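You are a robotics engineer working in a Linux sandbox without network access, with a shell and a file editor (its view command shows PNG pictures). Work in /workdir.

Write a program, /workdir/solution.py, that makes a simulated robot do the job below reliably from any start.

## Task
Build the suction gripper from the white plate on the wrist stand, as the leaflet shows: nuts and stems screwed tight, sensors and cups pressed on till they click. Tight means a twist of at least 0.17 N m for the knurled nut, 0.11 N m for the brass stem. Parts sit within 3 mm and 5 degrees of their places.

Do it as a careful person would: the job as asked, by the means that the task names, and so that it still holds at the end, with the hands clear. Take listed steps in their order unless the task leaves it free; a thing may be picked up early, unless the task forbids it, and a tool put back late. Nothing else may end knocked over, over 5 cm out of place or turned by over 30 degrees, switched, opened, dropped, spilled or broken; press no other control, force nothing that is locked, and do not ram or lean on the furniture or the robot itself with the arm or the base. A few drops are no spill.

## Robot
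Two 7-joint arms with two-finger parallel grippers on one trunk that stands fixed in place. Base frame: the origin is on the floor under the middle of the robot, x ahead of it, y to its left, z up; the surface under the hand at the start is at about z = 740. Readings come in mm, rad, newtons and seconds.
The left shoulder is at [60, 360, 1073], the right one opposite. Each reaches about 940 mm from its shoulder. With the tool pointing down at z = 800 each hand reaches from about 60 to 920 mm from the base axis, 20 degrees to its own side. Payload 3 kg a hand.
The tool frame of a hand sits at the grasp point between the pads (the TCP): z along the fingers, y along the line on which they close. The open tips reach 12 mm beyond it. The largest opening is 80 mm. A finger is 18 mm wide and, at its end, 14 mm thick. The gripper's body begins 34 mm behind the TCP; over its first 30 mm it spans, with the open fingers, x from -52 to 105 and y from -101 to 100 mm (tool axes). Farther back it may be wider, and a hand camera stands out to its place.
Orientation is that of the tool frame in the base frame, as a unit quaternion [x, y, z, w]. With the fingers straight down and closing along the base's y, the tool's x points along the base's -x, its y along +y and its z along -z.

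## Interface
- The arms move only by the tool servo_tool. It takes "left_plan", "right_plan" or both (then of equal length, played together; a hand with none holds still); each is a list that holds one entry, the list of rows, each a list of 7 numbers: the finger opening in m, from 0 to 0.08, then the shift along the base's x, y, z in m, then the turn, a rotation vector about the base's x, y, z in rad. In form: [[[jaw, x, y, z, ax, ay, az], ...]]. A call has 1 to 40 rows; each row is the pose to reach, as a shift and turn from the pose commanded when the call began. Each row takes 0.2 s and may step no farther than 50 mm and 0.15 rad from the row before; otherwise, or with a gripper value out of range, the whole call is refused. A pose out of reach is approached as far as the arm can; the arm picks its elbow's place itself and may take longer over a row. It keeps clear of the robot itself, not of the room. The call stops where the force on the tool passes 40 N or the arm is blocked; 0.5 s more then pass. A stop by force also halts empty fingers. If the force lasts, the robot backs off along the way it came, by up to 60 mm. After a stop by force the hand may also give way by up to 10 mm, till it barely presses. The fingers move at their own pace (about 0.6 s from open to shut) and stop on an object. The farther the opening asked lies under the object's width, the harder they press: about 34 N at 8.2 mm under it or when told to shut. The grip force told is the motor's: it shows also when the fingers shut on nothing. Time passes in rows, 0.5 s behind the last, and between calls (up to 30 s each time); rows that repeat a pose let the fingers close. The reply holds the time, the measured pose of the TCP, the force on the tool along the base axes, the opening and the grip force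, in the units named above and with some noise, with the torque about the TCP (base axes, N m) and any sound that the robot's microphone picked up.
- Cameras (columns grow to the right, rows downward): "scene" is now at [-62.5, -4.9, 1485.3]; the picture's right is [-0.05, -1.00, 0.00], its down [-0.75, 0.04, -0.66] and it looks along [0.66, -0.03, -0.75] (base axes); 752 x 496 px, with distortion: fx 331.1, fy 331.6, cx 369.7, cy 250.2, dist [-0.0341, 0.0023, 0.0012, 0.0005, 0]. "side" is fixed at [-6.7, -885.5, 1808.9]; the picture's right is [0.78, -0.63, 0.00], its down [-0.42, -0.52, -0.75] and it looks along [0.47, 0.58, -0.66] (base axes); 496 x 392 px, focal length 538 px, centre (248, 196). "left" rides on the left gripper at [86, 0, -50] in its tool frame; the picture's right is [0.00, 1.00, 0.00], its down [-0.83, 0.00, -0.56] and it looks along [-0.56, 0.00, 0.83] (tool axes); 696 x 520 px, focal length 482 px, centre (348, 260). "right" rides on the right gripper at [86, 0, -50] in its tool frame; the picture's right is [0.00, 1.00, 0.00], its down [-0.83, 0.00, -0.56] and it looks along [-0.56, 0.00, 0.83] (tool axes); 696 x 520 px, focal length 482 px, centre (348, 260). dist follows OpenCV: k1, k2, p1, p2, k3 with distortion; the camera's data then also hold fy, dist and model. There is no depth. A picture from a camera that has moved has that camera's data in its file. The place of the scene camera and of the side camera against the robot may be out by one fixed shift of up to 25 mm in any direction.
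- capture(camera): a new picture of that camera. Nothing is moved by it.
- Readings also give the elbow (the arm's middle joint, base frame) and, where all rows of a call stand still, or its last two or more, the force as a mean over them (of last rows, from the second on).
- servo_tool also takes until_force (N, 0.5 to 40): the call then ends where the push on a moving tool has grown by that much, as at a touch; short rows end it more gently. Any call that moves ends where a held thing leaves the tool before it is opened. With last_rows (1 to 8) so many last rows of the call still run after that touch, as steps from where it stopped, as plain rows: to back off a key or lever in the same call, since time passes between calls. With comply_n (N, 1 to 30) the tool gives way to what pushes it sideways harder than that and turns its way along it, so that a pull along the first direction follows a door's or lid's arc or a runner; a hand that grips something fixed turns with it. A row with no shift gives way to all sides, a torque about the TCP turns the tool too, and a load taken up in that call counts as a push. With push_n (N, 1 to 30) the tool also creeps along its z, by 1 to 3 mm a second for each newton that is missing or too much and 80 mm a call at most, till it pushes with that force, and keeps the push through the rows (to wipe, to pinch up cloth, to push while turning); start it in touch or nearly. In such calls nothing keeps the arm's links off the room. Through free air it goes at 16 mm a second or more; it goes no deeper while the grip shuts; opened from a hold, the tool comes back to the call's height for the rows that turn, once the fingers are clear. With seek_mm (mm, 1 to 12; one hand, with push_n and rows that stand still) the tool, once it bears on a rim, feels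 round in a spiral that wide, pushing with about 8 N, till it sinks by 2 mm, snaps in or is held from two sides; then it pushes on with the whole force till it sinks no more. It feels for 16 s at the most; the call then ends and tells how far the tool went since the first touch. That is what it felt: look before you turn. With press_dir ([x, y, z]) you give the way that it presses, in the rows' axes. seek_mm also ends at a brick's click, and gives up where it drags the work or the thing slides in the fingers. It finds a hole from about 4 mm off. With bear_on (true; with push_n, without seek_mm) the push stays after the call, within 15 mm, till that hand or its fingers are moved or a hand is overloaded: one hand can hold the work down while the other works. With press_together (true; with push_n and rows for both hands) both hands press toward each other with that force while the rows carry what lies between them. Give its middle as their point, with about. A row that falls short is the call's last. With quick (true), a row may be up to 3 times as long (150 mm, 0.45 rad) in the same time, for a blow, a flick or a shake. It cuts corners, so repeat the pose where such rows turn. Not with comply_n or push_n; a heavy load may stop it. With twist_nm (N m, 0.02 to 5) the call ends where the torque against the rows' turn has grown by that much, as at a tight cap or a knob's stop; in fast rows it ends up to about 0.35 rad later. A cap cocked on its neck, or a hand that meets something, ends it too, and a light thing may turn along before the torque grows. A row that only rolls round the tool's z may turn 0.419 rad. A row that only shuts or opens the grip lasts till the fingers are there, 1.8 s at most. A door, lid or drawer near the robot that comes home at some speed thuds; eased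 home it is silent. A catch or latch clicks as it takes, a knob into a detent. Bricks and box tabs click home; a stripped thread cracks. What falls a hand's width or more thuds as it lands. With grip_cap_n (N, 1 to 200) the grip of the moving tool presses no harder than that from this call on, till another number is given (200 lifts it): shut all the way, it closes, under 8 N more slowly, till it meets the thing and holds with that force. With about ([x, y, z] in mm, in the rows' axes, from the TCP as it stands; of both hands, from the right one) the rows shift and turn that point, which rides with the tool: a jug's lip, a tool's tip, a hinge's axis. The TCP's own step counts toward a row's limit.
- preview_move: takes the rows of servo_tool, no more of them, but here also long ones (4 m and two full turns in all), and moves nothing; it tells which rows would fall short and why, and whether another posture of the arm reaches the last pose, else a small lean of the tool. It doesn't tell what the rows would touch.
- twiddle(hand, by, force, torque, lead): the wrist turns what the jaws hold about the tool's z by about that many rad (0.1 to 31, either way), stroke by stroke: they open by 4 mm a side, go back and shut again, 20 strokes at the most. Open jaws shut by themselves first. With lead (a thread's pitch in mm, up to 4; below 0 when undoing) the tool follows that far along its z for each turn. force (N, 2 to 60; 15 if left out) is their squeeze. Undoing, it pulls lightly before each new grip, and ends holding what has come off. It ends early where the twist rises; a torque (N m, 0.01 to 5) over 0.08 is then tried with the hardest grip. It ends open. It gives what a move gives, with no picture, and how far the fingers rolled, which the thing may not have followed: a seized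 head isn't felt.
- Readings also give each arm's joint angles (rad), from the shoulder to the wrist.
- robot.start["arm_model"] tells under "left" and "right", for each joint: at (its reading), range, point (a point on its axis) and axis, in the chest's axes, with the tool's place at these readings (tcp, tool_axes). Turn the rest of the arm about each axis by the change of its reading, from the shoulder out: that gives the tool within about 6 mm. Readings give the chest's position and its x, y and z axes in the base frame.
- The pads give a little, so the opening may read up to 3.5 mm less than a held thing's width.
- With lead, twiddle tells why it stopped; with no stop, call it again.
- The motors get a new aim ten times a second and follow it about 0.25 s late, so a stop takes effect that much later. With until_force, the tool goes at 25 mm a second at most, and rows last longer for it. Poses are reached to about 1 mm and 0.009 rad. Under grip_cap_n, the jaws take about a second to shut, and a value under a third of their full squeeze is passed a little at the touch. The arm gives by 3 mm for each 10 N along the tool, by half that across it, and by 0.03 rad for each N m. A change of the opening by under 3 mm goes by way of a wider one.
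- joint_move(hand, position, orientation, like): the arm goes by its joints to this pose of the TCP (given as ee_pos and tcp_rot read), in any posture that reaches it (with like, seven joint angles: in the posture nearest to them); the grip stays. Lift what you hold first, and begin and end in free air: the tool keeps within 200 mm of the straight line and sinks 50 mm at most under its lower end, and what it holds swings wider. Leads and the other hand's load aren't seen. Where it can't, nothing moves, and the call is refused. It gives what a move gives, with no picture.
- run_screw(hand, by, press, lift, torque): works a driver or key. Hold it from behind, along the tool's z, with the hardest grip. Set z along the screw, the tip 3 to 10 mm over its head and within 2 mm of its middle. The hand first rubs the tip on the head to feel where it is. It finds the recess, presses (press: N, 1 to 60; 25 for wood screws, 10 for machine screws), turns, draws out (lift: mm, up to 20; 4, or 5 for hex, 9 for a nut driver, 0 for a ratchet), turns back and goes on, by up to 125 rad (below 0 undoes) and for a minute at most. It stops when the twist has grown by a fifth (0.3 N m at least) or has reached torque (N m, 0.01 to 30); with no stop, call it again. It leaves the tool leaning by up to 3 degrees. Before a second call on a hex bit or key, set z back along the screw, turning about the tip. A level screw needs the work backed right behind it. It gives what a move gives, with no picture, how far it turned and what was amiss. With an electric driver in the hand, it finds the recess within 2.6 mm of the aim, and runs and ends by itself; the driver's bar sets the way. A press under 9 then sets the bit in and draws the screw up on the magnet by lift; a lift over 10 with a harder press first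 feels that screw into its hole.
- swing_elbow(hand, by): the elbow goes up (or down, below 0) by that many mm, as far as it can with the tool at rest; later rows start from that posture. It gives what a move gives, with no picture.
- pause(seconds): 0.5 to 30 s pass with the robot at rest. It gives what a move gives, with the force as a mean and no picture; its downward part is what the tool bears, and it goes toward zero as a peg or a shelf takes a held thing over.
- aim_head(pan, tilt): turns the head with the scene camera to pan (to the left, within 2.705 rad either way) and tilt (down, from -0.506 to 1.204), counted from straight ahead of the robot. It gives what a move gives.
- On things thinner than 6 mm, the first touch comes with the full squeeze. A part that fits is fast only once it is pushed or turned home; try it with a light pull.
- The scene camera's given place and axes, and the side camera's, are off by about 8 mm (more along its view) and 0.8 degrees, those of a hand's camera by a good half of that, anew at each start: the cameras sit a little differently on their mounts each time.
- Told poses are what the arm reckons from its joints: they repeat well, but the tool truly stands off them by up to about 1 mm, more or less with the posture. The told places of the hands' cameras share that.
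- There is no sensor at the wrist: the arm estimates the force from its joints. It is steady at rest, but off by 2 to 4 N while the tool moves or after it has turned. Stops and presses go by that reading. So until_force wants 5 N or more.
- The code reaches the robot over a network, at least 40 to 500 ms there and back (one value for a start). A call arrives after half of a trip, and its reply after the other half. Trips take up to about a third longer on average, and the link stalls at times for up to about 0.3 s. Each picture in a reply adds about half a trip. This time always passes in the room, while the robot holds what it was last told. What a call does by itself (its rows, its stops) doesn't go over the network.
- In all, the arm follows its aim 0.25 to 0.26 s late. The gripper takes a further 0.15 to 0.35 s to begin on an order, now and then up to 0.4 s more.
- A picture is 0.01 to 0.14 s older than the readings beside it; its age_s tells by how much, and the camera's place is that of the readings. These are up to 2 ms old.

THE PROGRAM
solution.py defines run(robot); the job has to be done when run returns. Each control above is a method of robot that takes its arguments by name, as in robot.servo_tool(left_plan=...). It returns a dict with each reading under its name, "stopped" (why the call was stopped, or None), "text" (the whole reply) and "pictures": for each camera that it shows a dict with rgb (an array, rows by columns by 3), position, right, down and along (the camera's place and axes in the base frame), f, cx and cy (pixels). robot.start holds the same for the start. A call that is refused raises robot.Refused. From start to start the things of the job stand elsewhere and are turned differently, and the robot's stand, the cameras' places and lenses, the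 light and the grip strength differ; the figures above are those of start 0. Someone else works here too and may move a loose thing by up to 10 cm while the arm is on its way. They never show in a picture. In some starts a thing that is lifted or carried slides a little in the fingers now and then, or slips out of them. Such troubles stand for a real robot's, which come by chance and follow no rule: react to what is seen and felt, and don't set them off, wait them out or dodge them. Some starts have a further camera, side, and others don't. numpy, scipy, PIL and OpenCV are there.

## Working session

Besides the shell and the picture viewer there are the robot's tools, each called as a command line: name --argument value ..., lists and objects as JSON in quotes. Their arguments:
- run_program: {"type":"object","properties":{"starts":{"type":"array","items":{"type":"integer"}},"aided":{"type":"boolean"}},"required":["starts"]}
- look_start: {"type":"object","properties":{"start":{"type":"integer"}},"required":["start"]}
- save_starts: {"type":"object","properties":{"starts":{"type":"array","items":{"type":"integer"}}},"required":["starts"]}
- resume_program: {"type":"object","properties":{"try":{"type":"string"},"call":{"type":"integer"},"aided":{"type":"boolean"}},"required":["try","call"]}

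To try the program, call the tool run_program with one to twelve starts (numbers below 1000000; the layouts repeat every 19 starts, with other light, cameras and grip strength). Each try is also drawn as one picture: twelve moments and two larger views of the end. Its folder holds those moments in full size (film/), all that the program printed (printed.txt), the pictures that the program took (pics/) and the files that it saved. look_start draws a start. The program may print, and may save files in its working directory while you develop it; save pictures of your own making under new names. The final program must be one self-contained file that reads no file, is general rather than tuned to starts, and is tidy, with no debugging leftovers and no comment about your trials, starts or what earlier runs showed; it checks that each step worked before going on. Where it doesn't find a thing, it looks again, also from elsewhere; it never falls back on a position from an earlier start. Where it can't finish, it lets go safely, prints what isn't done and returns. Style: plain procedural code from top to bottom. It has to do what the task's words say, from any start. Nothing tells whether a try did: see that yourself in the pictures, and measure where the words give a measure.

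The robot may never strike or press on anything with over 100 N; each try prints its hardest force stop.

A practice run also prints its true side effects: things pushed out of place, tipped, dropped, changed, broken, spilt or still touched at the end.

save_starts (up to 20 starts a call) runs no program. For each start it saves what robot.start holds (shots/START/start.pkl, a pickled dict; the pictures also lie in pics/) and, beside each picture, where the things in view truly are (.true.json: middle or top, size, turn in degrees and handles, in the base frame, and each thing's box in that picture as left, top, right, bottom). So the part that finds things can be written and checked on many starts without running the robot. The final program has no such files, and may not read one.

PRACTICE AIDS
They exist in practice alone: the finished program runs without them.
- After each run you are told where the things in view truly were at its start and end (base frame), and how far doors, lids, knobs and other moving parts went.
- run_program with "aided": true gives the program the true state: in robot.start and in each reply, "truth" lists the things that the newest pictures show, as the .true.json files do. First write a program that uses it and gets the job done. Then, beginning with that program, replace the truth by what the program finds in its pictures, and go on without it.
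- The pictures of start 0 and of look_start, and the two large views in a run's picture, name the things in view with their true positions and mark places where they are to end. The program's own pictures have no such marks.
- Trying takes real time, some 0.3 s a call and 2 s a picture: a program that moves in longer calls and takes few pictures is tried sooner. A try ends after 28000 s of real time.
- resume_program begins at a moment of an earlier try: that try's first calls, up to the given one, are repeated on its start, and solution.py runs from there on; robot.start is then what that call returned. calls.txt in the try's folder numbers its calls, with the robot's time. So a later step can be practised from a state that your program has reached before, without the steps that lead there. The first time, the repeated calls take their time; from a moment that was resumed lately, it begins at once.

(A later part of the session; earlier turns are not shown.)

```bash
cd /workdir/dev; cat src/5_*.py src/7_*.py
```

```text
# ---------------------------------------------------------------------------------------------------------------------
# Keeping track of the bench
# ---------------------------------------------------------------------------------------------------------------------

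# Places (x, y, yaw) high over the bench from which the left hand surveys it, in two rounds; the right hand mirrors them.
SURVEYS = ([(445, 420, 0), (595, 420, 0), (750, 420, 0), (740, 150, 0), (595, 150, 0), (445, 150, 0)],
           [(450, 560, -0.9), (700, 580, -1.5), (760, 330, -1.8), (680, 60, -1.8), (560, 250, -1.0), (400, 30, -0.3)])


def calibrate(hand, plate):
    """Finds the camera's true seat by looking at the plate's holes with the hand turned three ways."""
    place = plate["p"] + [0, 55 * SIDE[hand], 0]
    views = [look_from(hand, np.append(place + height * UP, [bearing(hand, place) + SIDE[hand] * turn, 0]))
             for turn, height in ((0, 180), (1.5, 150), (0, 115), (-1.65, 150))]
    mount, error = solve_mount(views, plate)
    trace("MOUNT", hand, mount[:3], np.degrees(mount[3:]), error)  # DEV
    if error > 0.9:
        raise Setback(f"the {hand} camera's pictures of the plate do not agree")
    cell["mount"][hand] = mount


def find_things(views, kinds):
    for kind in kinds:
        if not things_of(kind):
            levels = [TABLE + height_of("rest")] + [TABLE] * len(things_of("rest")) if kind == "plate" else [TABLE]
            found = [thing for thing in (find_large(views, kind, level) for level in levels) if thing]
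            if found:
                best = max(found, key=lambda thing: thing["score"])
                cell["things"].append(as_it_lies(views, best) if kind in HOLES and things_of("rest") else best)


def look_under_plate(hand):
    """Low views from the front of this hand's half of the plate, once that is on the stand."""
    places = [placed(plate, [x, 0, 0]) for plate in things_of("plate") for x in (-170, -60, 60, 170)
              if plate["fitted"] and x * plate["R"][1, 0] * SIDE[hand] > 0]
    return [look_from(hand, np.append(place + [-140, 0, 92], [0, 0.35])) for place in places]


def survey():
    """Forgets where the loose things were and finds them anew, from other places too if one is missing."""
    views = []
    for places in SURVEYS:
        for hand in sorted(SIDE, key=lambda name: name != cell["hand"]):
            cell["jaw"][hand] = 80.0
            unwind(hand)
            views += [look_from(hand, np.array([x, y * SIDE[hand], TABLE + 360, yaw * SIDE[hand], -0.21]))
                      for x, y, yaw in places]
            views += look_under_plate(hand) if places is SURVEYS[0] else []
        if not things_of("rest"):
            cell["bench"], cell["things"] = find_bench(views), []
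            find_things(views, ("plate", "holder", "stand", "leaflet"))
            if not things_of("plate"):
                continue
            for hand in sorted(SIDE, key=lambda name: name != cell["hand"]):
                if not cell["mount"][hand].any():
                    calibrate(hand, the("plate"))
            views = [mounted(view, cell["mount"][view["hand"]]) for view in views]
        cell["things"] = [thing for thing in cell["things"] if thing["fitted"]]
        find_things(views, ("plate", "holder", "stand", "leaflet", "spacer"))
        if not things_of("rest"):
            cell["things"].append(make("rest", [*the("plate")["p"][:2], TABLE], the("plate")["R"]))
        else:
            the("rest").update(find_large(views, "rest") or {})
        for thing in things_of("stand", "leaflet", "rest"):
            thing["fitted"] = True
        find_small(views)
        for kind, seats in SEATS.items():
            for spare in sorted(things_of(kind), key=lambda thing: -thing["fitted"] or -thing["score"])[len(seats):]:
                trace("EXTRA", brief(spare))  # DEV
                cell["things"] = others(spare)
        trace("SURVEY", *[brief(thing) for thing in cell["things"]])  # DEV
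        if not missing():
            return


def gone(views, thing):
    """Whether the views show bare bench where the thing should be."""
    pieces, shares = coloured(thing["kind"])[0][0], []
    for view in views:
        if ((placed(thing, np.vstack(pieces)) - view["eye"]) @ view["axes"][2]).min() > 30:
            inside = 1 - grown(1 - silhouette(view, thing, pieces), 3 * pixels_per_mm(view, thing["p"]))
            green = view["green"][:int(view["floor"])][inside[:int(view["floor"])] > 0]
            if len(green) > 50 * pixels_per_mm(view, thing["p"]) ** 2:
                shares.append(green.mean())
    return min(shares, default=0) > 0.6


def inspect(hand, thing, grasp):
    """Looks closely at a thing that is about to be picked up and corrects what is known of it."""
    kind = thing["kind"]
    cell["jaw"][hand] = opening_for(kind)
    views = look_closely(hand, grasp)
    cell["things"] = others(thing)
    if kind in SEATS:
        spot = placed(thing, np.vstack(coloured(kind)[0][0]).mean(axis=0))
        found = settled(views, thing, (5, 3, 1.5))
        if found["score"] < 0.55 or tilt_of(found) > 0.5:
            again = explain(views, views[0], project(views[0], spot), [kind])
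            found = dict(again, moves=thing["moves"]) if again and again["score"] > found["score"] else found
        found = settled(views, found, (1.5, 1), give=0.3)
        if found["score"] < 0.7 and span(obstacles(cell["things"]) - middle(found)).min() < 25:
            leaning = settled(views, found, (4, 3, 2, 1.5, 1), give=4, lean=0.3)
            trace("  leaning", brief(leaning), "flat", brief(found))  # DEV
            found = leaning if leaning["score"] > found["score"] + 0.12 else found
    else:
        found = as_it_lies(views, thing)
    latest, share = fit(views[-1:], found, features_of(found), [5, 5, 0, 0, 0, 0], (4, 2, 1))
    trace("INSPECT", hand, brief(thing), "->", brief(found), "last view", round(share, 2), latest["p"] - found["p"])  # DEV
    if share < 0.22 or span(latest["p"] - found["p"]) > 2.5 or kind in SEATS and found["score"] < 0.35:
        raise Setback(f"the {kind} is no longer where it was")
    for other in loose(*SHAPES):
        if span(other["p"] - thing["p"]) < 200 and gone(views, other):
            trace("GONE", brief(other))  # DEV
            raise Setback(f"the {other['kind']} next to the {kind} is no longer where it was")
    cell["things"].append(found)
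    cell["inspected"] = (hand, found, grasp)


# ---------------------------------------------------------------------------------------------------------------------
# Fitting the parts
# ---------------------------------------------------------------------------------------------------------------------

def choose_hand(seat):
    """The hand for a seat, and its pose with the part home."""
    kind, options = seat["kind"], []
    points = obstacles(cell["things"], seat["p"])
    for hand in SIDE:
        detour = 0 if ways_to_hold(filter(upright, loose(kind)), [hand], True) else 8
        for quarter in range(-6, 7, 1 if kind in SEATS else 2):
            pose = np.append(placed(seat, UP * GRIP_HEIGHT[kind]), [heading(seat) + quarter * np.pi / 2, 0])
            gap = clearance(pose, opening_for(kind), points[points[:, 2] > pose[2] - 13] if kind in SEATS else points[:0])
            if gap > 3 or kind == "nut":
                options.append((2 * strain(hand, pose) + abs(winding(hand, pose)) + detour + 2 * (hand != cell["hand"])
                                + (0 if kind == "nut" else 100 / min(gap, 12)), hand, pose))
    for cost, hand, pose in sorted(options, key=lambda option: option[0]):
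        if cost < np.inf:
            work_with(hand)
            if can_reach(hand, *path_over(pose_of(hand), pose, cell["things"])):
                return hand, pose
    raise Setback(f"no hand reaches the place of the {kind}")


def look_at_seat(hand, pose, kind):
    cell["jaw"][hand] = opening_for(kind)
    return look_closely(hand, pose, above=0 if kind in SEATS else 40)


def measure_seat(views, kind, offset):
    """The part as it is to sit, by what the views show of the stand, the plate or the stem that takes it."""
    if kind == "cup":
        stem = part_on(seat_of("stem", offset), views)
        if not stem:
            raise Setback("the stem for the cup is not to be seen")
        stem = dict(stem, p=np.append(stem["p"][:2], TABLE + HOME["stem"]), R=turned(heading(stem)))
        stem, share = fit(views, stem, features_of(stem), [2, 2, 0.2, 0, 0, 0.1], (1.5, 1))
        seat = make(kind, placed(stem, (HOME[kind] - HOME["stem"]) * UP), seat_of(kind)["R"])
    elif kind in SEATS:
        plate, fitted = the("plate"), [thing for thing in things_of(*SEATS) if thing["fitted"]]
        holes = [rim for rim in HOLES["plate"]
                 if all(span(placed(plate, rim.mean(axis=0)) - thing["p"]) > 20 for thing in fitted)]
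        plate = fit(views, plate, coloured("plate") + [(holes, "dark")], [2, 2, 0.5, 0, 0, 0.01], (4, 2, 1))[0]
        seat = make(kind, placed(plate, [offset, 0, HOME[kind] - HOME["plate"]]), plate["R"])
        trace("  plate", brief(seat))  # DEV
        seat, share = fit(views, seat, SEAT_MARKS[kind], [1, 1, 0.2, 0, 0, 0], (2, 1, 0.7))
    else:
        stand, share = fit(views, the("stand"), features_of(the("stand")), [3, 3, 0, 0, 0, 0.002], (4, 2, 1))
        seat = make(kind, placed(stand, UP * HOME[kind]), stand["R"])
    if share < 0.2:
        raise Setback(f"the place of the {kind} is not to be seen")
    trace("SEAT", brief(seat), round(share, 2))  # DEV
    return seat


def part_on(seat, views):
    """The part that the views show on this seat, or None."""
    kind, found = seat["kind"], []
    for lift in np.arange(0, MEETS[kind] + 1, 3.5):
        for yaw in (0, 0.35, 0.7) if kind == "stem" else (0,):
            guess = dict(make(kind, seat["p"] + lift * UP, turned(heading(seat) + yaw)), fitted=True)
            lean = 0.02 if kind in SEATS else 0.005
            part, share = fit(views, guess, features_of(guess), [2, 2, 2, lean, lean, 0.2], (3, 1.5, 1))
            found.append(dict(part, score=share if kind in HOLES else (2 * likeness(views, part) + share) / 3))
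    part = max(found, key=lambda thing: thing["score"])
    trace("ON SEAT", brief(part), "off", part["p"] - seat["p"])  # DEV
    return part if part["score"] > 0.42 else None


def height_over(hand, seat):
    return carried_by(tool_of(hand), cell["load"])["p"][2] - seat["p"][2]


def squared(pose, seat):
    return np.append(pose[:3], [pose[3] + wrapped(heading(seat) - pose[3], np.pi / 2), 0])


def bring_over(hand, pose, seat):
    """Brings the load from the front to just over its seat."""
    kind = seat["kind"]
    pose = squared(pose, seat)
    if kind in SEATS:
        in_front = np.array([pose[0] - 150, pose[1], pose_of(hand)[2], *pose[3:]])
        move(hand, *route(pose_of(hand), in_front, WIDTH[kind], cell["things"], cell["load"])[:2])
    travel(hand, raised(pose, MEETS[kind] + 22), pace=20)
    if not check_load(hand):
        raise Setback(f"the {kind} has slid in the fingers")
    pose[:3] += seat["p"] - carried_by(tool_at(pose), cell["load"])["p"]
    move(hand, raised(pose, MEETS[kind] + 4), pace=15)


def insert(hand, seat):
    """Lowers the load till it has entered its seat, feeling for the way in if need be."""
    kind = seat["kind"]
    move(hand, raised(pose_of(hand), -1.5 - height_over(hand, seat)), pace=4 if kind in HOLES else 2.5, until_force=8)
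    trace("TOUCH", kind, carried_by(tool_of(hand), cell["load"])["p"] - seat["p"])  # DEV
    for search in ({}, {"seek_mm": 4}):
        if height_over(hand, seat) > ENTERED[kind]:
            send(hand, np.zeros((6, 6)), push_n=8, **search)
            trace("PUSHED", kind, search, carried_by(tool_of(hand), cell["load"])["p"] - seat["p"])  # DEV
    if height_over(hand, seat) > ENTERED[kind]:
        note_part(None)
        raise Setback(f"the {kind} does not go in")
    note_part(dict(carried_by(tool_of(hand), cell["load"]), fitted=True))


def note_part(part):
    """Keeps the part that is on the present seat, or None."""
    cell["things"] = others(cell["part"]) + ([part] if part else [])
    cell["part"] = part


def press_home(hand, seat):
    """Presses the load down, harder each time, till it clicks; if nothing was heard, it has to stand a light pull."""
    for force in (12, 17, 23, 30):
        if not clicked():
            move(hand, raised(pose_of(hand), -MEETS[seat["kind"]] - force / 2), pace=1.2, until_force=force)
            trace("PRESS", force, carried_by(tool_of(hand), cell["load"])["p"] - seat["p"], cell["heard"])  # DEV
    if not clicked():
        move(hand, raised(pose_of(hand), 6), pace=1.2, until_force=6)
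        if not cell["reply"]["stopped"] or height_over(hand, seat) > 2:
            raise Setback(f"the {seat['kind']} did not click")


def clicked():
    return "snap" in cell["heard"] or "click" in cell["heard"]


def room_to_roll(hand):
    """How far the hand can turn clockwise and back, with a margin."""
    return np.abs(cell["reply"][f"{hand} joints allow a turn about the tool's z of"]) - 0.2


def spin(hand, angle):
    """Turns what the fingers hold clockwise; returns how far the hand went."""
    room = room_to_roll(hand)[0]
    roll(hand, min(angle, room), twist_nm=1.5)
    return room - room_to_roll(hand)[0]


def wrench(hand, kind):
    """Turns the part with a hard grip till it stands still and its edges prise the fingers apart.

    Returns the twist that it bore then, which is what the reading drops by on letting go; None if it kept turning.
    """
    set_jaw(hand, 0, grip_cap_n=32)
    openings = [reading(hand, "opening")]
    while len(openings) < 10 and openings[-1] < min(openings) + 0.6:
        spin(hand, 0.15)
        openings.append(reading(hand, "opening"))
    twist = reading(hand, "ft_torque")[2]
    set_jaw(hand, WIDTH[kind] + 9)
    trace("WRENCH", kind, np.array(openings), round(twist - reading(hand, "ft_torque")[2], 2))  # DEV
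    return twist - reading(hand, "ft_torque")[2] if openings[-1] >= min(openings) + 0.6 else None


def screw_tight(hand, seat):
    """Runs the load down its thread with a light grip, stroke by stroke, and then tightens it."""
    kind = seat["kind"]
    turns = spin(hand, 3.5) / (2 * np.pi)
    let_go(hand, WIDTH[kind] + 9, 4)
    for _ in range(int(TURNS[kind]) + 8):
        roll(hand, -room_to_roll(hand)[1])
        height = GRIP_HEIGHT[kind] + 1 + max(TURNS[kind] - turns, 0)
        move(hand, np.append(seat["p"] + height * UP, [pose_of(hand)[3], 0]))
        while turns > TURNS[kind] and room_to_roll(hand)[0] > 1.4:
            twist = wrench(hand, kind)
            if twist is None:
                break
            if twist > TIGHT[kind] + 0.06:
                return
        set_jaw(hand, 0, grip_cap_n=8)
        turns += spin(hand, 7) / (2 * np.pi)
        set_jaw(hand, WIDTH[kind] + 9)
    raise Setback(f"the {kind} does not get tight")


def fit_part(kind, offset):
    """Puts one part in its place, makes it fast and checks how it sits; one that is there already is gripped anew."""
    make_room()
    if cell["part"]:
        hand, pose, seat = cell["seat"]
        cell["jaw"][hand] = opening_for(kind)
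        grasp = np.append(placed(cell["part"], UP * GRIP_HEIGHT[kind]), pose[3:])
        grasp[2] = max(grasp[2], pose[2])
        travel(hand, raised(grasp, 50))
        move(hand, grasp, until_force=12)
        cell["load"] = held_by(tool_of(hand), cell["part"])
        set_jaw(hand, 0, grip_cap_n=8 if kind in TIGHT else 200)
    else:
        hand, pose = choose_hand(seat_of(kind, offset))
        seat = measure_seat(look_at_seat(hand, pose, kind), kind, offset)
        fetch(hand, kind)
        cell["seat"], cell["heard"] = (hand, pose, seat), ""
        bring_over(hand, pose, seat)
    insert(hand, seat)
    if kind in TIGHT:
        screw_tight(hand, seat)
    elif kind in SEATS:
        press_home(hand, seat)
    else:
        move(hand, squared(pose_of(hand), seat))
    let_go(hand, opening_for(kind))
    part = part_on(seat, look_at_seat(hand, pose, kind))
    if not part or span((part["p"] - seat["p"])[:2]) > 3 or part["p"][2] > seat["p"][2] + 2.8 \
            or tilt_of(part) > np.radians(5):
        raise Setback(f"the {kind} does not sit right")
    note_part(dict(part, p=np.append(part["p"][:2], TABLE + HOME[kind]), R=turned(heading(part))))
    cell["part"] = cell["seat"] = None


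def clear_hand():
    """After a setback: sets down what the hand carries, or lets go of what sits on the stand, and draws back."""
    hand = cell["hand"]
    if cell["load"] and not cell["part"]:
        move(hand, backed(pose_of(hand), 50), pace=15, until_force=25)
        set_down(hand)
    elif pose_of(hand)[2] < HIGH_UP:
        let_go(hand, cell["jaw"][hand])


def recover():
    """Frees the hand and looks whether the part that it was fitting has stayed on its seat."""
    clear_hand()
    if cell["seat"]:
        hand, pose, seat = cell["seat"]
        note_part(part_on(seat, look_at_seat(hand, pose, seat["kind"])))
        cell["seat"] = cell["part"] and cell["seat"]


def run(robot):
    start = robot.start
    cell.update(robot=robot, reply=start, arms=start["arm_model"], things=[], tint={}, heard="", hand="left",
                load=None, seat=None, part=None, inspected=(None, None, None), mount={hand: np.zeros(6) for hand in SIDE},
                offsets={hand: [] for hand in SIDE}, jaw={hand: 80.0 for hand in SIDE})
    cell["aim"] = {hand: tool_of(hand) for hand in SIDE}
    steps, setbacks = STEPS, 0
    steps = dev_start(steps)  # DEV
    while steps and setbacks < 14:
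        try:
            if setbacks:
                recover()
            if setbacks or not cell["things"]:
                survey()
            dev_step(steps)  # DEV
            fit_part(*steps[0])
            steps, setbacks = steps[1:], 0
        except (Setback, robot.Refused) as setback:
            print(f"Setback with the {steps[0][0]}: {setback}")
            dev_setback(setback)  # DEV
            setbacks += 1
    try:
        if steps:
            clear_hand()
        park(cell["hand"])
    except (Setback, robot.Refused) as setback:
        print(f"The hand could not be drawn clear: {setback}")
    if steps:
        print("Not done:", ", ".join(f"{kind} at {offset} mm" for kind, offset in steps))
    else:
        print("The suction gripper is built.")
```

```bash
cd /workdir/dev; cat src/6_*.py
```

```text
# ---------------------------------------------------------------------------------------------------------------------
# Picking up and putting down
# ---------------------------------------------------------------------------------------------------------------------

ROOM_NEEDED = (4.5, 8)


def opening_for(kind):
    return WIDTH[kind] + (12.0 if kind in SEATS else 22.0)


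def seat_of(kind, offset=0.0):
    """The part as it is to sit, at this offset along the plate."""
    base = ([thing for thing in things_of("plate") if thing["fitted"] and kind in SEATS] + [the("stand")])[0]
    axes = turned(heading(base))
    return make(kind, [*(base["p"] + offset * axes[:, 0])[:2], TABLE + HOME[kind]], axes)


def built_before(kind):
    """What may be on the stand by the time that a part of this kind is fetched."""
    last = max(index for index, step in enumerate(STEPS) if step[0] == kind)
    return [seat_of(*step) for step in STEPS[:last]]


def grasps_of(thing, onward, fine=False):
    """Poses that hold the thing, with their costs. Onward ones take it straight to its seat, or upright if it lies."""
    kind = thing["kind"]
    floor = placed(thing, SKIN[kind])[:, 2].min() - (height_of("rest") if kind == "plate" else 0)
    if abs(thing["R"][2, 2]) > 0.9:
        turns, spot = np.arange(-36, 37, 1 if kind in SEATS else 12) * np.pi / 12, placed(thing, UP * GRIP_HEIGHT[kind])
        spot[2] = max(spot[2], middle(thing)[2])
    elif kind in SEATS:
        turns, spot = np.arange(-3, 4, 2 if onward else 1) * np.pi, placed(thing, UP * LYING_GRIP[kind])
    else:
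        return
    if onward or kind == "plate":
        pitches = [0] if tilt_of(thing) < 0.5 else [0.44]
    else:
        pitches = np.arange(-8, 5, 1 if fine else 2) * 0.11
    shifts = [(0, 0, 0)]
    if kind in HOLES:
        shifts = list(product([0], (0, -4, 4, -8, 8), (0, -6) if fine and kind == "spacer" else [0]))
    elif fine:
        shifts = list(product((0, -4, 4), (0, -3, 3), (0, -3)))
    for turn, pitch in product(turns, pitches):
        tool = tool_at([*spot, heading(thing) + turn, pitch])
        lack = max(lowest(pitch, max(floor, TABLE)) - spot[2], 0)
        off_flats = abs(wrapped(turn, np.pi / 3)) > 0.1 and kind == "stem"
        for shift in shifts:
            yield (np.append(placed(tool, shift - UP * lack / np.cos(pitch)), [heading(thing) + turn, pitch]),
                   14 * abs(pitch) + 9 * off_flats + 2 * span(shift))


def ways_to_hold(things, hands, onward, more=(), least=2.5, fine=False):
    """(hand, thing, grasp) for the grasps that have room and are in reach, the best first."""
    ways = []
    for thing in things:
        points = obstacles(others(thing) + list(more), thing["p"])
        for grasp, cost in grasps_of(thing, onward, fine):
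            able = [hand for hand in hands if strain(hand, grasp) < np.inf]
            gap = clearance(grasp, opening_for(thing["kind"]), points) if able else 0
            for hand in able if gap > least else []:
                effort = strain(hand, grasp) + abs(grasp[3] - bearing(hand, grasp)) + 3 * (hand != cell["hand"])
                ways.append((cost + effort + 100 / min(gap, 16) - 8 * just_inspected(hand, thing, grasp),
                             (hand, thing, grasp)))
    return [way for _, way in sorted(ways, key=lambda pair: pair[0])]


def has_room(thing, points, gap):
    return any(clearance(grasp, opening_for(thing["kind"]), points) > gap for grasp, _ in grasps_of(thing, True))


def just_inspected(hand, thing, grasp):
    last_hand, last_thing, last_grasp = cell["inspected"]
    return hand == last_hand and thing is last_thing and span((grasp - last_grasp)[3:]) < 0.6


def held_by(tool, thing):
    """The thing in the tool frame once the fingers have pushed it into their middle."""
    load = seen_from(tool, thing)
    return dict(load, p=load["p"] * [1, 0, 1])


def pose_for(load, place, yaw, pitch):
    """The pose that sets the load down with its middle over the place and its lowest point on it."""
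    hanging = carried_by(tool_at([0, 0, 0, yaw, pitch]), load)
    corner = placed(hanging, np.vstack(SHAPES[load["kind"]]))[:, 2].min()
    return np.append(place - [*middle(hanging)[:2], corner], [yaw, pitch])


def tipping_pitch(load):
    """The pitch that stands the load up; a nut on edge or a cup on its lip is only leaned over till it topples."""
    pitch = np.arctan2(-load["R"][0, 2], -load["R"][2, 2])
    return -0.7 if load["kind"] == "nut" or abs(pitch) > 1.3 else pitch


def free_places(things, room):
    """Places on the bench with this much room, each with a merit for more room and for keeping off the edge."""
    taken = 1 - cell["bench"]
    for thing in things:
        taken |= footprint(thing, SHAPES[thing["kind"]])
        if thing["kind"] in HOLES and thing["p"][2] < TABLE + 30:
            taken |= footprint(thing, [slab(10, 110, 0)])
    places = np.array([[x, y, TABLE] for x in range(400, 760, 18) for y in range(-540, 541, 18)])
    rooms, edges = (sample(cv2.distanceTransform(free, cv2.DIST_L2, 5) * CHART_STEP, on_chart(places))
                    for free in (1 - taken, cell["bench"]))
    return list(zip(places[rooms > room], (np.minimum(rooms, 65) / 4 + np.minimum(edges, 150) / 12)[rooms > room]))


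def ledges(things):
    """Free places on the holder and on the plate, with their merits; beside them a hand that lies over has room."""
    spots = {"holder": [(-68, 0), (68, 0)] + [(x, y) for x in (-28, 28) for y in (-40, 40)],
             "plate": [(side * x, y) for side in (-1, 1) for x in (58, 105, 145, 180) for y in (-17, 17)]}
    places = [(placed(thing, [x, y, height_of(thing["kind"])]), 0 if thing["fitted"] else 15)
              for thing in things for x, y in spots.get(thing["kind"], [])]
    return [(place, merit) for place, merit in places
            if all(span(place - thing["p"]) > 40 for thing in things if thing["kind"] in SEATS)]


def ways_to_put(hand, load, start, pitch, takers, things):
    """Poses that put the load down where one of the takers can pick it up onward, the best first."""
    kind, tipping = load["kind"], abs(pitch - start[4]) > 0.5
    future, yaws = things + built_before(kind), start[3] + np.arange(-9, 10) * np.pi / 6
    if kind == "plate":
        places = [(placed(the("rest"), [0, y, height_of("rest")]), -0.75 * abs(y)) for y in range(-27, 28, 3)]
        yaws = [start[3] + wrapped(heading(the("rest")) - start[3], np.pi)]
    else:
        places = free_places(future, span(SKIN[kind][:, :2]).max() + 27) + (ledges(things) if pitch < -0.9 else [])
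    options = []
    for place, merit in places:
        ease = [strain(taker, np.append(place + 20 * UP, [bearing(taker, place), 0])) for taker in takers]
        for yaw in yaws if min(ease) < np.inf else []:
            pose = np.append(place + 25 * UP, [yaw, pitch])
            effort = strain(hand, pose) + abs(yaw - start[3]) + 2 * tipping * abs(winding(hand, pose))
            if effort < np.inf:
                options.append((effort + np.minimum(ease, 30).sum() + span(place - start[:3]) / 60 - merit, place, yaw))
    now, later = obstacles(things), obstacles(things if tipping else future)
    needed = ROOM_NEEDED[0] if kind == "plate" or tipping else ROOM_NEEDED[1] + 2
    for _, place, yaw in sorted(options, key=lambda option: option[0]):
        pose = pose_for(load, place, yaw, pitch)
        pose[2] = np.clip(lowest(pitch), pose[2], pose[2] + (1 if tipping and pitch < -0.9 else 10))
        if clearance(pose, opening_for(kind), now) > needed - 1 \
                and any(min(strain(taker, grasp) for taker in takers) < np.inf
                        and clearance(grasp, opening_for(kind), later) > needed + 0.3
                        for grasp, _ in grasps_of(carried_by(tool_at(pose), load), True)):
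            yield pose


def path_over(start, goal, things, load=None):
    """The corners from a pose in free air to just over the goal and down to it."""
    return route(start, raised(goal, 40) if load else backed(goal, 60), 60, things, load) + [goal]


def pick_up(hand, thing, grasp):
    kind = thing["kind"]
    cell["inspected"] = (None, None, None)
    if span((pose_of(hand) - grasp)[3:]) > 0.05:
        travel(hand, backed(grasp, 55))
    move(hand, backed(grasp, 36))
    move(hand, grasp, until_force=12)
    if span(tool_of(hand)["p"] - grasp[:3]) > 2.5:
        raise Setback(f"the fingers did not get round the {kind}")
    load = held_by(tool_of(hand), thing)
    set_jaw(hand, 0, grip_cap_n=200)
    trace("GRASP", hand, brief(thing), grasp, "load", load["p"], "opening", reading(hand, "opening"))  # DEV
    if not WIDTH[kind] - 7 < reading(hand, "opening") < WIDTH[kind] + 3:
        raise Setback(f"the fingers did not close on the {kind}")
    cell["things"], cell["load"] = others(thing), load
    move(hand, *([raised(grasp, 3)] if grasp[4] else []), backed(grasp, 55), pace=25)


def check_load(hand):
    """Measures how the load sits in the fingers; returns whether it is still about as it was picked up."""
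    load, tool = cell["load"], tool_of(hand)
    kind = load["kind"]
    view = look(hand)
    view["floor"] = len(view["light"]) - 2
    features = [([piece], "rgb") for piece in HOLES.get(kind, [])] + [(SHAPES[kind], "rgb")]
    slack = [0.05, 1, 3, 0.002, 0.004, 0] if kind in HOLES else [0.3, 1, 3, 0.002, 0.004, 0.1 if kind == "stem" else 0.01]
    held, share = fit([view], carried_by(tool, load), features, slack, (5, 3, 1.5, 0.8), turned(heading(tool)))
    cell["load"] = seen_from(tool, held)
    trace("LOAD", kind, load["p"], "->", cell["load"]["p"], "share", round(share, 2))  # DEV
    return span((cell["load"]["p"] - load["p"]) * [1, 1, 0.4]) < 2.5 and share > 0.35


def let_go(hand, opening, distance=55):
    """Opens the fingers and draws them back; what is left of a push makes that way shorter."""
    cell["load"] = None
    set_jaw(hand, np.clip(reading(hand, "opening") + 8 * (cell["jaw"][hand] == 0), opening, 80))
    move(hand, backed(pose_of(hand), distance), pace=30, until_force=30)


def release(hand):
    """Lets go of the load where it rests and keeps its new place."""
    thing = carried_by(tool_of(hand), cell["load"])
    if tilt_of(thing) < 0.5:
        levels = supports(thing["p"]) + [TABLE + height_of("rest")] * (thing["kind"] == "plate")
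        level = min(levels, key=lambda z: abs(z - thing["p"][2]))
        thing.update(p=np.append(thing["p"][:2], level), R=turned(heading(thing)))
    trace("PUT", hand, brief(thing), pose_of(hand))  # DEV
    cell["things"].append(dict(thing, moves=thing["moves"] + 1))
    let_go(hand, opening_for(thing["kind"]))


def put_down(hand, pose):
    travel(hand, raised(pose, 30))
    check_load(hand)
    move(hand, raised(pose, 12))
    move(hand, raised(pose, -1), pace=3, until_force=7)
    release(hand)


def set_down(hand):
    """Puts the load on a free place nearby or, failing that, on what is under it."""
    start, load = pose_of(hand), cell["load"]
    for pose in unlike(ways_to_put(hand, load, start, start[4], [hand], cell["things"]), 10):
        if can_reach(hand, *path_over(start, pose, cell["things"], load)):
            return put_down(hand, pose)
    move(hand, raised(start, lowest(start[4]) - start[2]), until_force=7)
    let_go(hand, opening_for(load["kind"]))


def plan_shift(things, takers):
    """A way to move one of the things to where a taker can go on with it: (hand, thing, grasp, pose to put it)."""
    lying = [thing for thing in things if tilt_of(thing) > 0.5]
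    for tipping, fine in ((True, False), (False, False), (False, True)):
        ways = ways_to_hold(lying if tipping else things, SIDE, tipping, least=2 if fine else 4, fine=fine)
        for hand, thing, grasp in ways[:30 if fine else 10]:
            work_with(hand)
            there = path_over(pose_of(hand), grasp, cell["things"])
            if not can_reach(hand, *there):
                continue
            load, clear = held_by(tool_at(grasp), thing), backed(grasp, 55)
            puts = ways_to_put(hand, load, grasp, tipping_pitch(load) if tipping else grasp[4], takers, others(thing))
            useful = (pose for pose in puts if tipping or thing["kind"] == "plate" or span(pose - grasp) > 40)
            for pose in unlike(useful, 12):
                if can_reach(hand, *there[:-1], *path_over(clear, pose, others(thing), load)):
                    return hand, thing, grasp, pose
    return None


def unlike(poses, count):
    """The first few poses that differ clearly from those before them."""
    tried = []
    for pose in poses:
        if all(span((pose - other) / [120, 120, 120, 0.4, 0.4]) > 1 for other in tried):
            yield pose
            tried.append(pose)
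            if len(tried) == count:
                return


def pinches(thing):
    """(merit, grasp, opening) for the low, slanting grasps that catch at least the near edge of a part."""
    body, points = placed(thing, SKIN[thing["kind"]]), obstacles(others(thing), thing["p"])
    yaws = heading(the("stand")) + np.arange(48) * np.pi / 24
    for yaw, pitch, margin in product(yaws, np.linspace(-0.6, -1.23, 10), (8, 20)):
        level = body @ turned(yaw)
        centre, opening = (level.min(axis=0) + level.max(axis=0)) / 2, np.ptp(level[:, 1]) + margin
        height = lowest(pitch, max(body[:, 2].min(), TABLE))
        nearing = (np.array([*(turned(yaw) @ (centre + [short, 0, 0]))[:2], height, yaw, pitch])
                   for short in range(30, -1, -2) if opening < 80)
        for grasp in list(takewhile(lambda pose: clearance(pose, opening, points) > 1, nearing))[-1:]:
            local = (body - grasp[:3]) @ tool_at(grasp)["R"]
            caught = np.mean((abs(local[:, 0]) < 9) & (local[:, 2] < 12))
            if caught > 0.02:
                yield 150 * min(caught, 0.3) + margin / 4, grasp, opening


def draw_out(thing):
    """Draws a small part that no proper grasp reaches into the open; returns whether there was a way."""
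    ways = []
    for (merit, grasp, opening), hand in product(pinches(thing), SIDE):
        grasp = grasp + [0, 0, 0, wrapped(winding(hand, grasp)) - winding(hand, grasp), 0]
        if strain(hand, grasp) < np.inf:
            ways.append((strain(hand, grasp) - merit + 3 * (hand != cell["hand"]), hand, grasp, opening))
    for _, hand, grasp, opening in sorted(ways, key=lambda way: way[0])[:40]:
        work_with(hand)
        if can_reach(hand, *path_over(pose_of(hand), grasp, cell["things"])):
            trace("DRAW OUT", hand, brief(thing), grasp, opening, _)  # DEV
            cell["jaw"][hand] = opening
            travel(hand, backed(grasp, 60))
            move(hand, grasp, pace=10, until_force=12)
            set_jaw(hand, 0, grip_cap_n=7)
            cell["things"], cell["load"] = others(thing), held_by(tool_of(hand), thing)
            move(hand, backed(grasp, 100), pace=12)
            set_down(hand)
            return True
    return False


def overlap(thing, points):
    """How many of the points lie inside the box round the thing."""
    local, corners = (points - thing["p"]) @ thing["R"], SKIN[thing["kind"]]
    return ((local > corners.min(axis=0)) & (local < corners.max(axis=0))).all(axis=1).sum()


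def strokes(spacer, points):
    """(start, shift) for the shut fingers: across the top of a spacer on edge, or else from on it into the open."""
    top = np.append(middle(spacer)[:2], placed(spacer, SKIN["spacer"])[:, 2].max() + 12)
    if tilt_of(spacer) > 1:
        for across in np.outer([1, -1], spacer["R"][:, 2] * [1, 1, 0]):
            yield top - 8 * UP - 32 * across, 45 * across
        return
    for distance, angle in product(range(30, 151, 20), np.arange(24) * np.pi / 12):
        way = distance * turned(angle)[:, 0]
        flat = make("spacer", [*(top + way)[:2], TABLE], turned(heading(spacer)))
        passed = [overlap(dict(spacer, p=spacer["p"] + share * way), points) for share in np.linspace(0, 1, 9)]
        if max(passed) <= passed[0] and not overlap(flat, points) and has_room(flat, points, ROOM_NEEDED[1]):
            for along in (0, -25, 25):
                yield top + along * flat["R"][:, 0], way


def nudge(spacer):
    """Tips over or slides free a spacer that cannot be gripped as it lies; returns whether there was a way."""
    points = obstacles(others(spacer), spacer["p"])
    for (start, way), hand in product(strokes(spacer, points), SIDE):
        for pitch, turn in product((0, 0.5) if tilt_of(spacer) > 1 else (0,), (0, 0.5, -0.5, 1, -1, 1.5, -1.5)):
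            first = np.append(start, [bearing(hand, start) + turn, pitch])
            last = first + [*way, 0, 0]
            if all(strain(hand, pose) < 10 and clearance(pose, 0, points) > 4 for pose in np.linspace(first, last, 9)):
                trace("NUDGE", hand, brief(spacer), first, last)  # DEV
                cell["jaw"][hand] = 0.0
                travel(hand, raised(first, 30))
                move(hand, first, pace=5, until_force=8)
                if tilt_of(spacer) > 1:
                    move(hand, last, pace=5, until_force=15)
                else:
                    send(hand, np.zeros((10, 6)), push_n=8)
                    move(hand, pose_of(hand) + last - first, pace=5, push_n=8)
                let_go(hand, 0)
                survey()
                return True
    return False


def end_grasps(hand, plate, points):
    """Deep grasps on this hand's end of the plate, the one with the most room first."""
    outward, yaw = SIDE[hand] * np.sign(plate["R"][1, 0]), -SIDE[hand] * np.pi / 2
    spots = [np.maximum(placed(plate, [outward * x, 0, 0]), [-np.inf, -np.inf, lowest(0)]) for x in range(125, 176, 10)]
    grasps = [np.append(spot, [yaw + wrapped(heading(plate) - yaw, np.pi), 0]) for spot in spots]
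    gaps = [min(clearance(grasp, opening, points) for opening in (WIDTH["plate"], opening_for("plate")))
            for grasp in grasps]
    return [grasps[index] for index in np.argsort(gaps)[::-1] if gaps[index] > 2 and strain(hand, grasps[index]) < np.inf]


def move_both(pivot, corners, pace, force):
    """Shifts and turns both hands as one about the pivot, till they meet that force."""
    rows = [[*step[:3], 0, 0, step[3]] for step in between(np.array([np.zeros(5), *corners]), pace, 0.06)]
    send("left", rows, **as_plan("right", rows), about=(pivot - tool_of("right")["p"]).tolist(), until_force=force)
    cell["aim"]["right"] = tool_of("right")


def lay_back(plate):
    """Lifts a plate whose middle no hand can get at by both its ends, and lays it on its rest."""
    rest, points, opening = the("rest"), obstacles(others(plate) + built_before("plate")), opening_for("plate")
    goals = [make("plate", placed(rest, [0, y, height_of("rest")]), rest["R"]) for y in (0, -9, 9, -18, 18, -27, 27)]
    goals = [goal for goal in goals if has_room(goal, points, ROOM_NEEDED[0] + 0.3)]
    grasps = {hand: end_grasps(hand, plate, points) for hand in SIDE}
    trace("LAY BACK", brief(plate), [brief(goal) for goal in goals[:1]], [g[:1] for g in grasps.values()])  # DEV
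    if not goals or not all(grasps.values()):
        return
    park(cell["hand"])
    try:
        for hand in SIDE:
            cell["jaw"][hand] = opening
            move(hand, *route(pose_of(hand), raised(grasps[hand][0], 40), opening, cell["things"]))
            move(hand, grasps[hand][0], until_force=12)
        for hand in SIDE:
            set_jaw(hand, 0, grip_cap_n=20)
            if abs(reading(hand, "opening") - WIDTH["plate"]) > 4:
                raise Setback("the fingers did not close on the end of the plate")
        lift = np.array([0, 0, 25 if plate["p"][0] < the("stand")["p"][0] else STUD_TOP + 20, 0, 0])
        across = [*(goals[0]["p"] - plate["p"])[:2], 0, wrapped(heading(rest) - heading(plate), np.pi), 0]
        move_both(plate["p"], [lift, lift + across], 15, 25)
        move_both(goals[0]["p"], [-lift], 3, 8)
        cell["things"] = others(plate) + goals[:1]
    finally:
        for hand in SIDE:
            set_jaw(hand, opening)
        for hand in SIDE:
            let_go(hand, opening)


def shift(things, takers):
    """One move toward getting one of the things free, upright and to a taker; returns whether there was one."""
    near = [other for other in loose(*SEATS) if other["moves"] < 2
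            and 0 < min(span(other["p"] - thing["p"]) for thing in things) < 130]
    things = [thing for thing in things if thing["moves"] < 6]
    plan = plan_shift(things, takers)
    if not plan and any(nudge(thing) for thing in things if thing["kind"] == "spacer"):
        return True
    plan = plan or plan_shift(near, SIDE)
    trace("PLAN", plan and (plan[0], brief(plan[1]), plan[2], plan[3]))  # DEV
    if not plan:
        return any(draw_out(thing) for thing in things
                   if thing["kind"] in SEATS and not (upright(thing) and ways_to_hold([thing], SIDE, True)))
    if just_inspected(*plan[:3]):
        pick_up(*plan[:3])
        put_down(plan[0], plan[3])
    else:
        inspect(*plan[:3])
    return True


def make_room():
    """Stands up what lies, and moves the parts that could no longer be picked up once the plate is on."""
    for plate in loose("plate"):
        if not has_room(plate, obstacles(things_of("stand", "spacer", "rest", "holder")), 2.5):
            lay_back(plate)
    for _ in range(60):
        awkward = [thing for thing in loose("plate", *SEATS) if not upright(thing)
                   or thing["kind"] in SEATS and thing["p"][2] > TABLE + 5
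                   or not ways_to_hold([thing], SIDE, True, built_before(thing["kind"]), ROOM_NEEDED[thing["kind"] in SEATS])]
        trace("AWKWARD", *[brief(thing) for thing in awkward])  # DEV
        if not awkward or not shift(awkward, SIDE):
            return


def fetch(hand, kind):
    """Ends with a part of this kind upright in this hand."""
    for _ in range(14):
        if not loose(kind):
            raise Setback(f"no loose {kind} is to be seen")
        ways = ways_to_hold(filter(upright, loose(kind)), [hand], True)
        if ways:
            work_with(hand)
        way = next((way for way in ways[:12] if can_reach(hand, *path_over(pose_of(hand), way[2], cell["things"]))), None)
        if way and just_inspected(*way):
            return pick_up(*way)
        if way:
            inspect(*way)
        elif not shift(loose(kind), [hand]):
            break
    raise Setback(f"no {kind} can be picked up")
```

```bash
cd /workdir/dev; cat build.py devhooks.py x_plate.py t31.py ev.sh tr.sh allmock.sh
```

```text
"""python build.py final | dev [max_setbacks] [state.pkl] [extra.py]"""
import glob,sys,base64,zlib
src=''.join(open(f).read() for f in sorted(glob.glob('/workdir/dev/src/[0-9]*.py')))
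if sys.argv[1]=='final':
    src=''.join(l for l in src.splitlines(True) if not l.rstrip().endswith('# DEV'))
else:
    state=base64.b64encode(zlib.compress(open(sys.argv[3],'rb').read())).decode() if len(sys.argv)>3 and sys.argv[3]!='-' else ''
    src+=f'\nMAX_SETBACKS={sys.argv[2] if len(sys.argv)>2 else 99}\nSTATE={state!r}\n'+open('/workdir/dev/devhooks.py').read()
    if len(sys.argv)>4: src+=open(sys.argv[4]).read()
compile(src,'s','exec'); open('/workdir/solution.py','w').write(src); print(len(src.splitlines()),'lines')


# DEV hooks
import sys, pickle, time, traceback, base64, zlib
np.set_printoptions(precision=2, suppress=True, linewidth=300)
DEV = {"n": 0, "calls": 0, "setbacks": 0, "max_setbacks": MAX_SETBACKS}
def trace(*a):
    line = " ".join(str(v) for v in (f"[{DEV['calls']} {cell.get('reply', {}).get('time', 0):.0f}s p{DEV['n']}]",) + a)
    with open("trace.txt", "a") as f: f.write(line + "\n")
def brief(t):
    return f"{t['kind']}({t['p'][0]:.1f},{t['p'][1]:.1f},{t['p'][2]:.1f} y{np.degrees(heading(t)):.1f} t{np.degrees(tilt_of(t)):.0f} s{t.get('score', 0):.2f})"
def extra():
    return [l.replace("the force on the tool changed by as much as was asked", "touch").split("; the commanded")[0][:200] for l in cell["reply"]["text"].split("\n") if not l.startswith(("left_", "right_", "left joints", "right joints", "chest", "head", "time", "stops so far"))] or ""
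class Spy:
    def __init__(self, robot): self.r = robot; self.start = robot.start; self.Refused = robot.Refused
    def __getattr__(self, name):
        def call(**kw):
            DEV["calls"] += 1
            reply = getattr(self.r, name)(**kw)
            if name == "capture":
                DEV["n"] += 1
                DEV["truth"] = reply.get("truth")
            return reply
        return call
_make_view = make_view
def make_view(hand, picture):
    if "robot" in cell:
        ok, jpg = cv2.imencode(".png", picture["rgb"][..., ::-1])
        pickle.dump({"hand": hand, "picture": dict(picture, rgb=None), "png": jpg, "truth": DEV.get("truth"), "tool": tool_of(hand),
                     "cell": {k: cell[k] for k in ("things", "mount", "tint", "load", "part")}}, open(f"v{DEV['n']:03d}.pkl", "wb"))
    return _make_view(hand, picture)
def dev_start(steps):
    cell["robot"] = Spy(cell["robot"])
    if STATE:
        state = pickle.loads(zlib.decompress(base64.b64decode(STATE)))
        steps = state.pop("steps"); DEV.update(state.pop("dev")); cell.update(state)
    return steps
def dev_step(steps):
    trace("STEP", steps[0], "cpu", round(time.process_time()))
    state = {k: v for k, v in cell.items() if k not in ("robot", "reply")}
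    pickle.dump(dict(state, steps=steps, dev={"calls": DEV["calls"], "n": DEV["n"]}), open(f"state{DEV['calls']}.pkl", "wb"))
def dev_setback(setback):
    trace("SETBACK", setback, "@", ">".join(f.name for f in traceback.extract_tb(setback.__traceback__)))
    DEV["setbacks"] += 1
    if DEV["setbacks"] > DEV["max_setbacks"]: raise RuntimeError("dev stop")
_run = run
def run(robot):
    if STATE: robot.start["arm_model"] = None
    try: _run(robot)
    except RuntimeError as e:
        if str(e) != "dev stop": raise
    print("time", cell["reply"]["time"], "calls", DEV["calls"], "pictures", DEV["n"], "setbacks", DEV["setbacks"])
# practice drops: the jaws are opened for a moment during a carry
DROPS = {}
_send = send
def send(hand, rows, **options):
    load = cell["load"]
    if load and not options and len(rows) >= 4 and DEV.get("drops", 0) < 9 and RNG.random() < DROPS.get(load["kind"], 0) * min(len(rows), 12) / 8:
        DEV["drops"] = DEV.get("drops", 0) + 1
        DROPS[load["kind"]] *= 0.7
        k = int(RNG.integers(max(len(rows) - DEV.get("late", 99), 0), len(rows) - 1)); rows = list(rows[:k + 4])
        plan = as_plan(hand, rows)
        for row in plan[f"{hand}_plan"][0][k:]: row[0] = min(float(reading(hand, "opening")) + 12, 80) / 1000
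        cell["reply"] = cell["robot"].servo_tool(**plan)
        cell["aim"][hand] = tool_of(hand)
        trace("PRACTICE DROP", load["kind"], k, len(rows), tool_of(hand)["p"], ">".join(f.name for f in traceback.extract_stack()[-5:-1]))
        return _send(hand, np.zeros((1, 6)))
    return _send(hand, rows, **options)
_dev_start = dev_start
def dev_start(steps):
    global RNG
    RNG = np.random.default_rng(int(cell["robot"].start["pictures"]["scene"]["rgb"].sum()) if cell["robot"].start.get("pictures") else 1)
    steps = _dev_start(steps)
    for t in cell["things"]: t.setdefault("moves", 0)
    return steps
_dev_setback = dev_setback
def dev_setback(setback):
    DEV["last"] = DEV.get("last", []) + [str(setback)]
    _dev_setback(setback)
    if "slipped" not in str(setback) and DEV["last"][-3:] == [str(setback)] * 3: raise RuntimeError("dev stop")
_dev_step = dev_step
def dev_step(steps):
    _dev_step(steps)
    if steps[0][0] == "plate": raise RuntimeError("dev stop")
_bring_over = bring_over
LEFT = {"spacer": 5, "plate": 0}
def bring_over(hand, pose, seat):
    kind = seat["kind"]
    if LEFT.get(kind):
        LEFT[kind] -= 1; DROPS[kind] = 9
    try: _bring_over(hand, pose, seat)
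    finally: DROPS[kind] = 0
DEV["late"] = 7
exec(open('off.py').read())
for run,n in (('020_start32',73),('020_start23',59),('020_start38',71),('020_start44',95)):
    reset(); lstate(laststate('/workdir/runs/'+run), int(run.split('start')[1])%19)
    vs=[lv(run,i) for i in range(n-11,n+1)]; fixup(); t0=time.time()
    cell["things"] = [thing for thing in cell["things"] if thing["fitted"] or thing["kind"]=="leaflet"]
    find_things(vs, ("plate", "holder", "stand", "leaflet", "spacer")); find_small(vs)
    sp=the('spacer'); print(run,brief(sp),len(ways_to_hold([sp],SIDE,True)),len(ways_to_hold([sp],SIDE,False,least=2,fine=True)))
    t0=time.time(); points = obstacles(others(sp), sp["p"]); S=list(strokes(sp,points)); print(len(S),time.time()-t0)
    def first():
      for (start, way), hand in product(S, SIDE):
        for pitch,turn in product((0,.5),(0, 0.5, -0.5, 1, -1, 1.5, -1.5)):
            first = np.append(start, [bearing(hand, start) + turn, pitch])
            last = first + [*way, 0, 0]
            if all(strain(hand, pose) < 10 and clearance(pose, 0, points) > 4 for pose in np.linspace(first, last, 9)): return hand,first,way
    print(first(),time.time()-t0)
    if '38' in run:
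      print([brief(t) for t in things_of('leaflet','stand')])
      for (start, way), hand in product(S, SIDE):
        print(start,way,hand,[(round(strain(hand,f),1),round(min(clearance(p,0,points) for p in np.linspace(f,f+[*way,0,0],9)),1)) for f in [np.append(start, [bearing(hand, start) + turn, pitch]) for pitch,turn in product((0,.5),(0,-.5,.5))]])
# ev.sh run from to : events only
W=${W:-150} bash tr.sh $1 $2 $3 | grep "GRASP\|NUDGE\|LAY\|PUT\|DRAW\|SETBACK\|PRACTICE\|STEP\|GONE\|EXTRA" | sed 's/ load .*opening/ open/; s/run>fit_part>//; s/\([0-9][0-9][0-9]\)\.[0-9]*/\1/g; s/ [0-9]*s p/ p/'
# tr.sh run from to : compact trace between call numbers
awk -v a=$2 -v b=$3 '/^\[/{n=substr($1,2)+0; if(n>=a&&n<=b)print}' /workdir/runs/$1/trace.txt | grep -v -e 'every row is in reach' -e AWKWARD ${4:+-e "$4"} | sed -e 's/  */ /g; s/array//g; s/the force on the tool changed by as much as was asked/touch/; s/; the commanded.*//; s/ {} / /; s/\[ /[/g; s/ \]/]/g; s/send right/R/; s/send left/L/' | cut -c1-${W:-210}
cd /workdir/dev; rm -f /tmp/m*.out; echo ${@:-$(seq 0 18)} | tr ' ' '\n' | xargs -P2 -I{} sh -c 'timeout 300 python mock.py {} > /tmp/m{}.out 2>&1'; for f in $(ls -v /tmp/m*.out); do tail -4 $f | tr '\n' ' '; echo; done
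```

```bash
cd /workdir/dev; for s in 20 37 24 29 34; do echo == $s; W=170 bash ev.sh 023_start$s 0 9999 | tail -7; ls ../runs/023_start$s/v*.pkl | tail -1; done; cat off.py; ls ../runs/023_start20 | grep -v "^v[0-9]"
```

```text
== 20
[529 p151] SETBACK the spacer has slipped out of the fingers @ bring_over>bring_over>travel>move>send>send
[561 p165] STEP ('spacer', 0) cpu 138
[570 p167] SETBACK no spacer can be picked up @ fetch
[597 p179] STEP ('spacer', 0) cpu 153
[602 p181] SETBACK no spacer can be picked up @ fetch
[629 p193] STEP ('spacer', 0) cpu 167
[636 p195] SETBACK no spacer can be picked up @ fetch
../runs/023_start20/v195.pkl
== 37
[357 p88] SETBACK the spacer has slipped out of the fingers @ bring_over>bring_over>travel>move>send>send
[389 p102] STEP ('spacer', 0) cpu 128
[394 p104] SETBACK no spacer can be picked up @ fetch
[421 p116] STEP ('spacer', 0) cpu 142
[427 p118] SETBACK no spacer can be picked up @ fetch
[454 p130] STEP ('spacer', 0) cpu 157
[459 p132] SETBACK no spacer can be picked up @ fetch
../runs/023_start37/v132.pkl
== 24
[439 p114] SETBACK the spacer has slipped out of the fingers @ bring_over>bring_over>travel>move>send>send
[474 p128] STEP ('spacer', 0) cpu 116
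[481 p130] SETBACK no spacer can be picked up @ fetch
[508 p142] STEP ('spacer', 0) cpu 128
[514 p144] SETBACK no spacer can be picked up @ fetch
[541 p156] STEP ('spacer', 0) cpu 139
[546 p158] SETBACK no spacer can be picked up @ fetch
../runs/023_start24/v158.pkl
== 29
[436 p113] GRASP right cup(489,-125,739 y-0.0 t0 s0.94) [489 -125 764 0.52 0.] open 36.4
[441 p114] PUT right cup(489,-233,740 y-0.5 t0 s0.94) [489 -233 764 0.52 0.]
[443 p114] SETBACK no spacer can be picked up @ fetch
[470 p126] STEP ('spacer', 0) cpu 109
[476 p128] SETBACK no spacer can be picked up @ fetch
[503 p140] STEP ('spacer', 0) cpu 123
[509 p142] SETBACK no spacer can be picked up @ fetch
../runs/023_start29/v142.pkl
== 34
[524 p135] SETBACK the spacer has slipped out of the fingers @ bring_over>bring_over>travel>move>send>send
[582 p161] STEP ('spacer', 0) cpu 156
[591 p163] SETBACK no loose spacer is to be seen @ fetch
[644 p187] STEP ('spacer', 0) cpu 181
[657 p191] SETBACK no loose spacer is to be seen @ fetch
[711 p215] STEP ('spacer', 0) cpu 207
[724 p219] SETBACK no loose spacer is to be seen @ fetch
../runs/023_start34/v219.pkl
import glob,pickle,json,time,sys,os
src=''.join(open(f).read() for f in sorted(glob.glob('/workdir/dev/src/[0-9]*.py')))
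open('/tmp/sol.py','w').write(src); exec(compile(src,'/tmp/sol.py','exec'))
np.set_printoptions(precision=2,suppress=True,linewidth=200)
NAMES={'spacer block':'spacer','white tool plate':'plate','knurled nut':'nut','brass stem':'stem','part sensor':'sensor','suction cup':'cup','stem holder':'holder','plate rest':'rest','leaflet':'leaflet'}
def reset():
    cell.clear(); cell.update(tint={},mount={h:np.zeros(6) for h in SIDE},things=[])
def loadv(path,h):
    r=pickle.load(open(path,'rb')); v=make_view(h,r['pictures'][h]); v['raw']=r['pictures'][h]['rgb']; v['truth']=r.get('truth',[]); return v
def draw(v,items,c,rad,size=300):
    k=3; im=cv2.resize((255*(v['raw']/255.)**.7).astype(np.uint8),None,fx=k,fy=k,interpolation=cv2.INTER_CUBIC)
    r=int(rad*pixels_per_mm(v,c)*k); m=(project(v,c)+.5)*k-.5
    out=cv2.resize(cv2.getRectSubPix(im,(2*r,2*r),tuple(m)),(size,size),interpolation=cv2.INTER_AREA if 2*r>size else cv2.INTER_CUBIC)
    for t,pieces in items:
        loc,_=outline(v,t,pieces)
        for p in project(v,placed(t,loc)):
            q=((p+.5)*k-.5-m)*size/(2*r)+size/2-.5; cv2.circle(out,tuple(np.round(q).astype(int)),1,(255,0,255),-1)
    return out[...,::-1]
def sheet(ims,n,path='/tmp/a.png'):
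    ims=list(ims)
    while len(ims)%n: ims.append(ims[0]*0)
    cv2.imwrite(path,np.vstack([np.hstack(ims[i:i+n]) for i in range(0,len(ims),n)]))
def lv(run,n):
    """load view n of a dev run; sets cell to the state at that picture"""
    r=pickle.load(open(f'/workdir/runs/{run}/v{n:03d}.pkl','rb')); p=dict(r['picture'],rgb=cv2.imdecode(r['png'],1)[...,::-1])
    cell.update(r['cell']); v=make_view(r['hand'],p); v['raw']=p['rgb']; v['truth']=r['truth'] or []; v['tool']=r['tool']; return v
def brief(t):
    return f"{t['kind']}({t['p'][0]:.1f},{t['p'][1]:.1f},{t['p'][2]:.1f} y{np.degrees(heading(t)):.1f} t{np.degrees(tilt_of(t)):.0f} s{t.get('score', 0):.2f})" if t else None
def trace(*a): print(*a)
def fixup():
    for t in cell["things"]: t.setdefault("moves",0)
def lstate(path,start):
    cell.update(pickle.load(open(path,'rb')))
    fixup()
    class R: pass
    R.start=pickle.load(open(f'/workdir/shots/{start}/start.pkl','rb')); cell['robot']=R
def laststate(d): return max(glob.glob(d+'/state*.pkl'),key=lambda f:int(f.split('state')[1][:-4]))
calls.txt
film
film.png
pics
printed.txt
solution.py
state104.pkl
state146.pkl
state317.pkl
state420.pkl
state43.pkl
state561.pkl
state597.pkl
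state629.pkl
trace.txt
```

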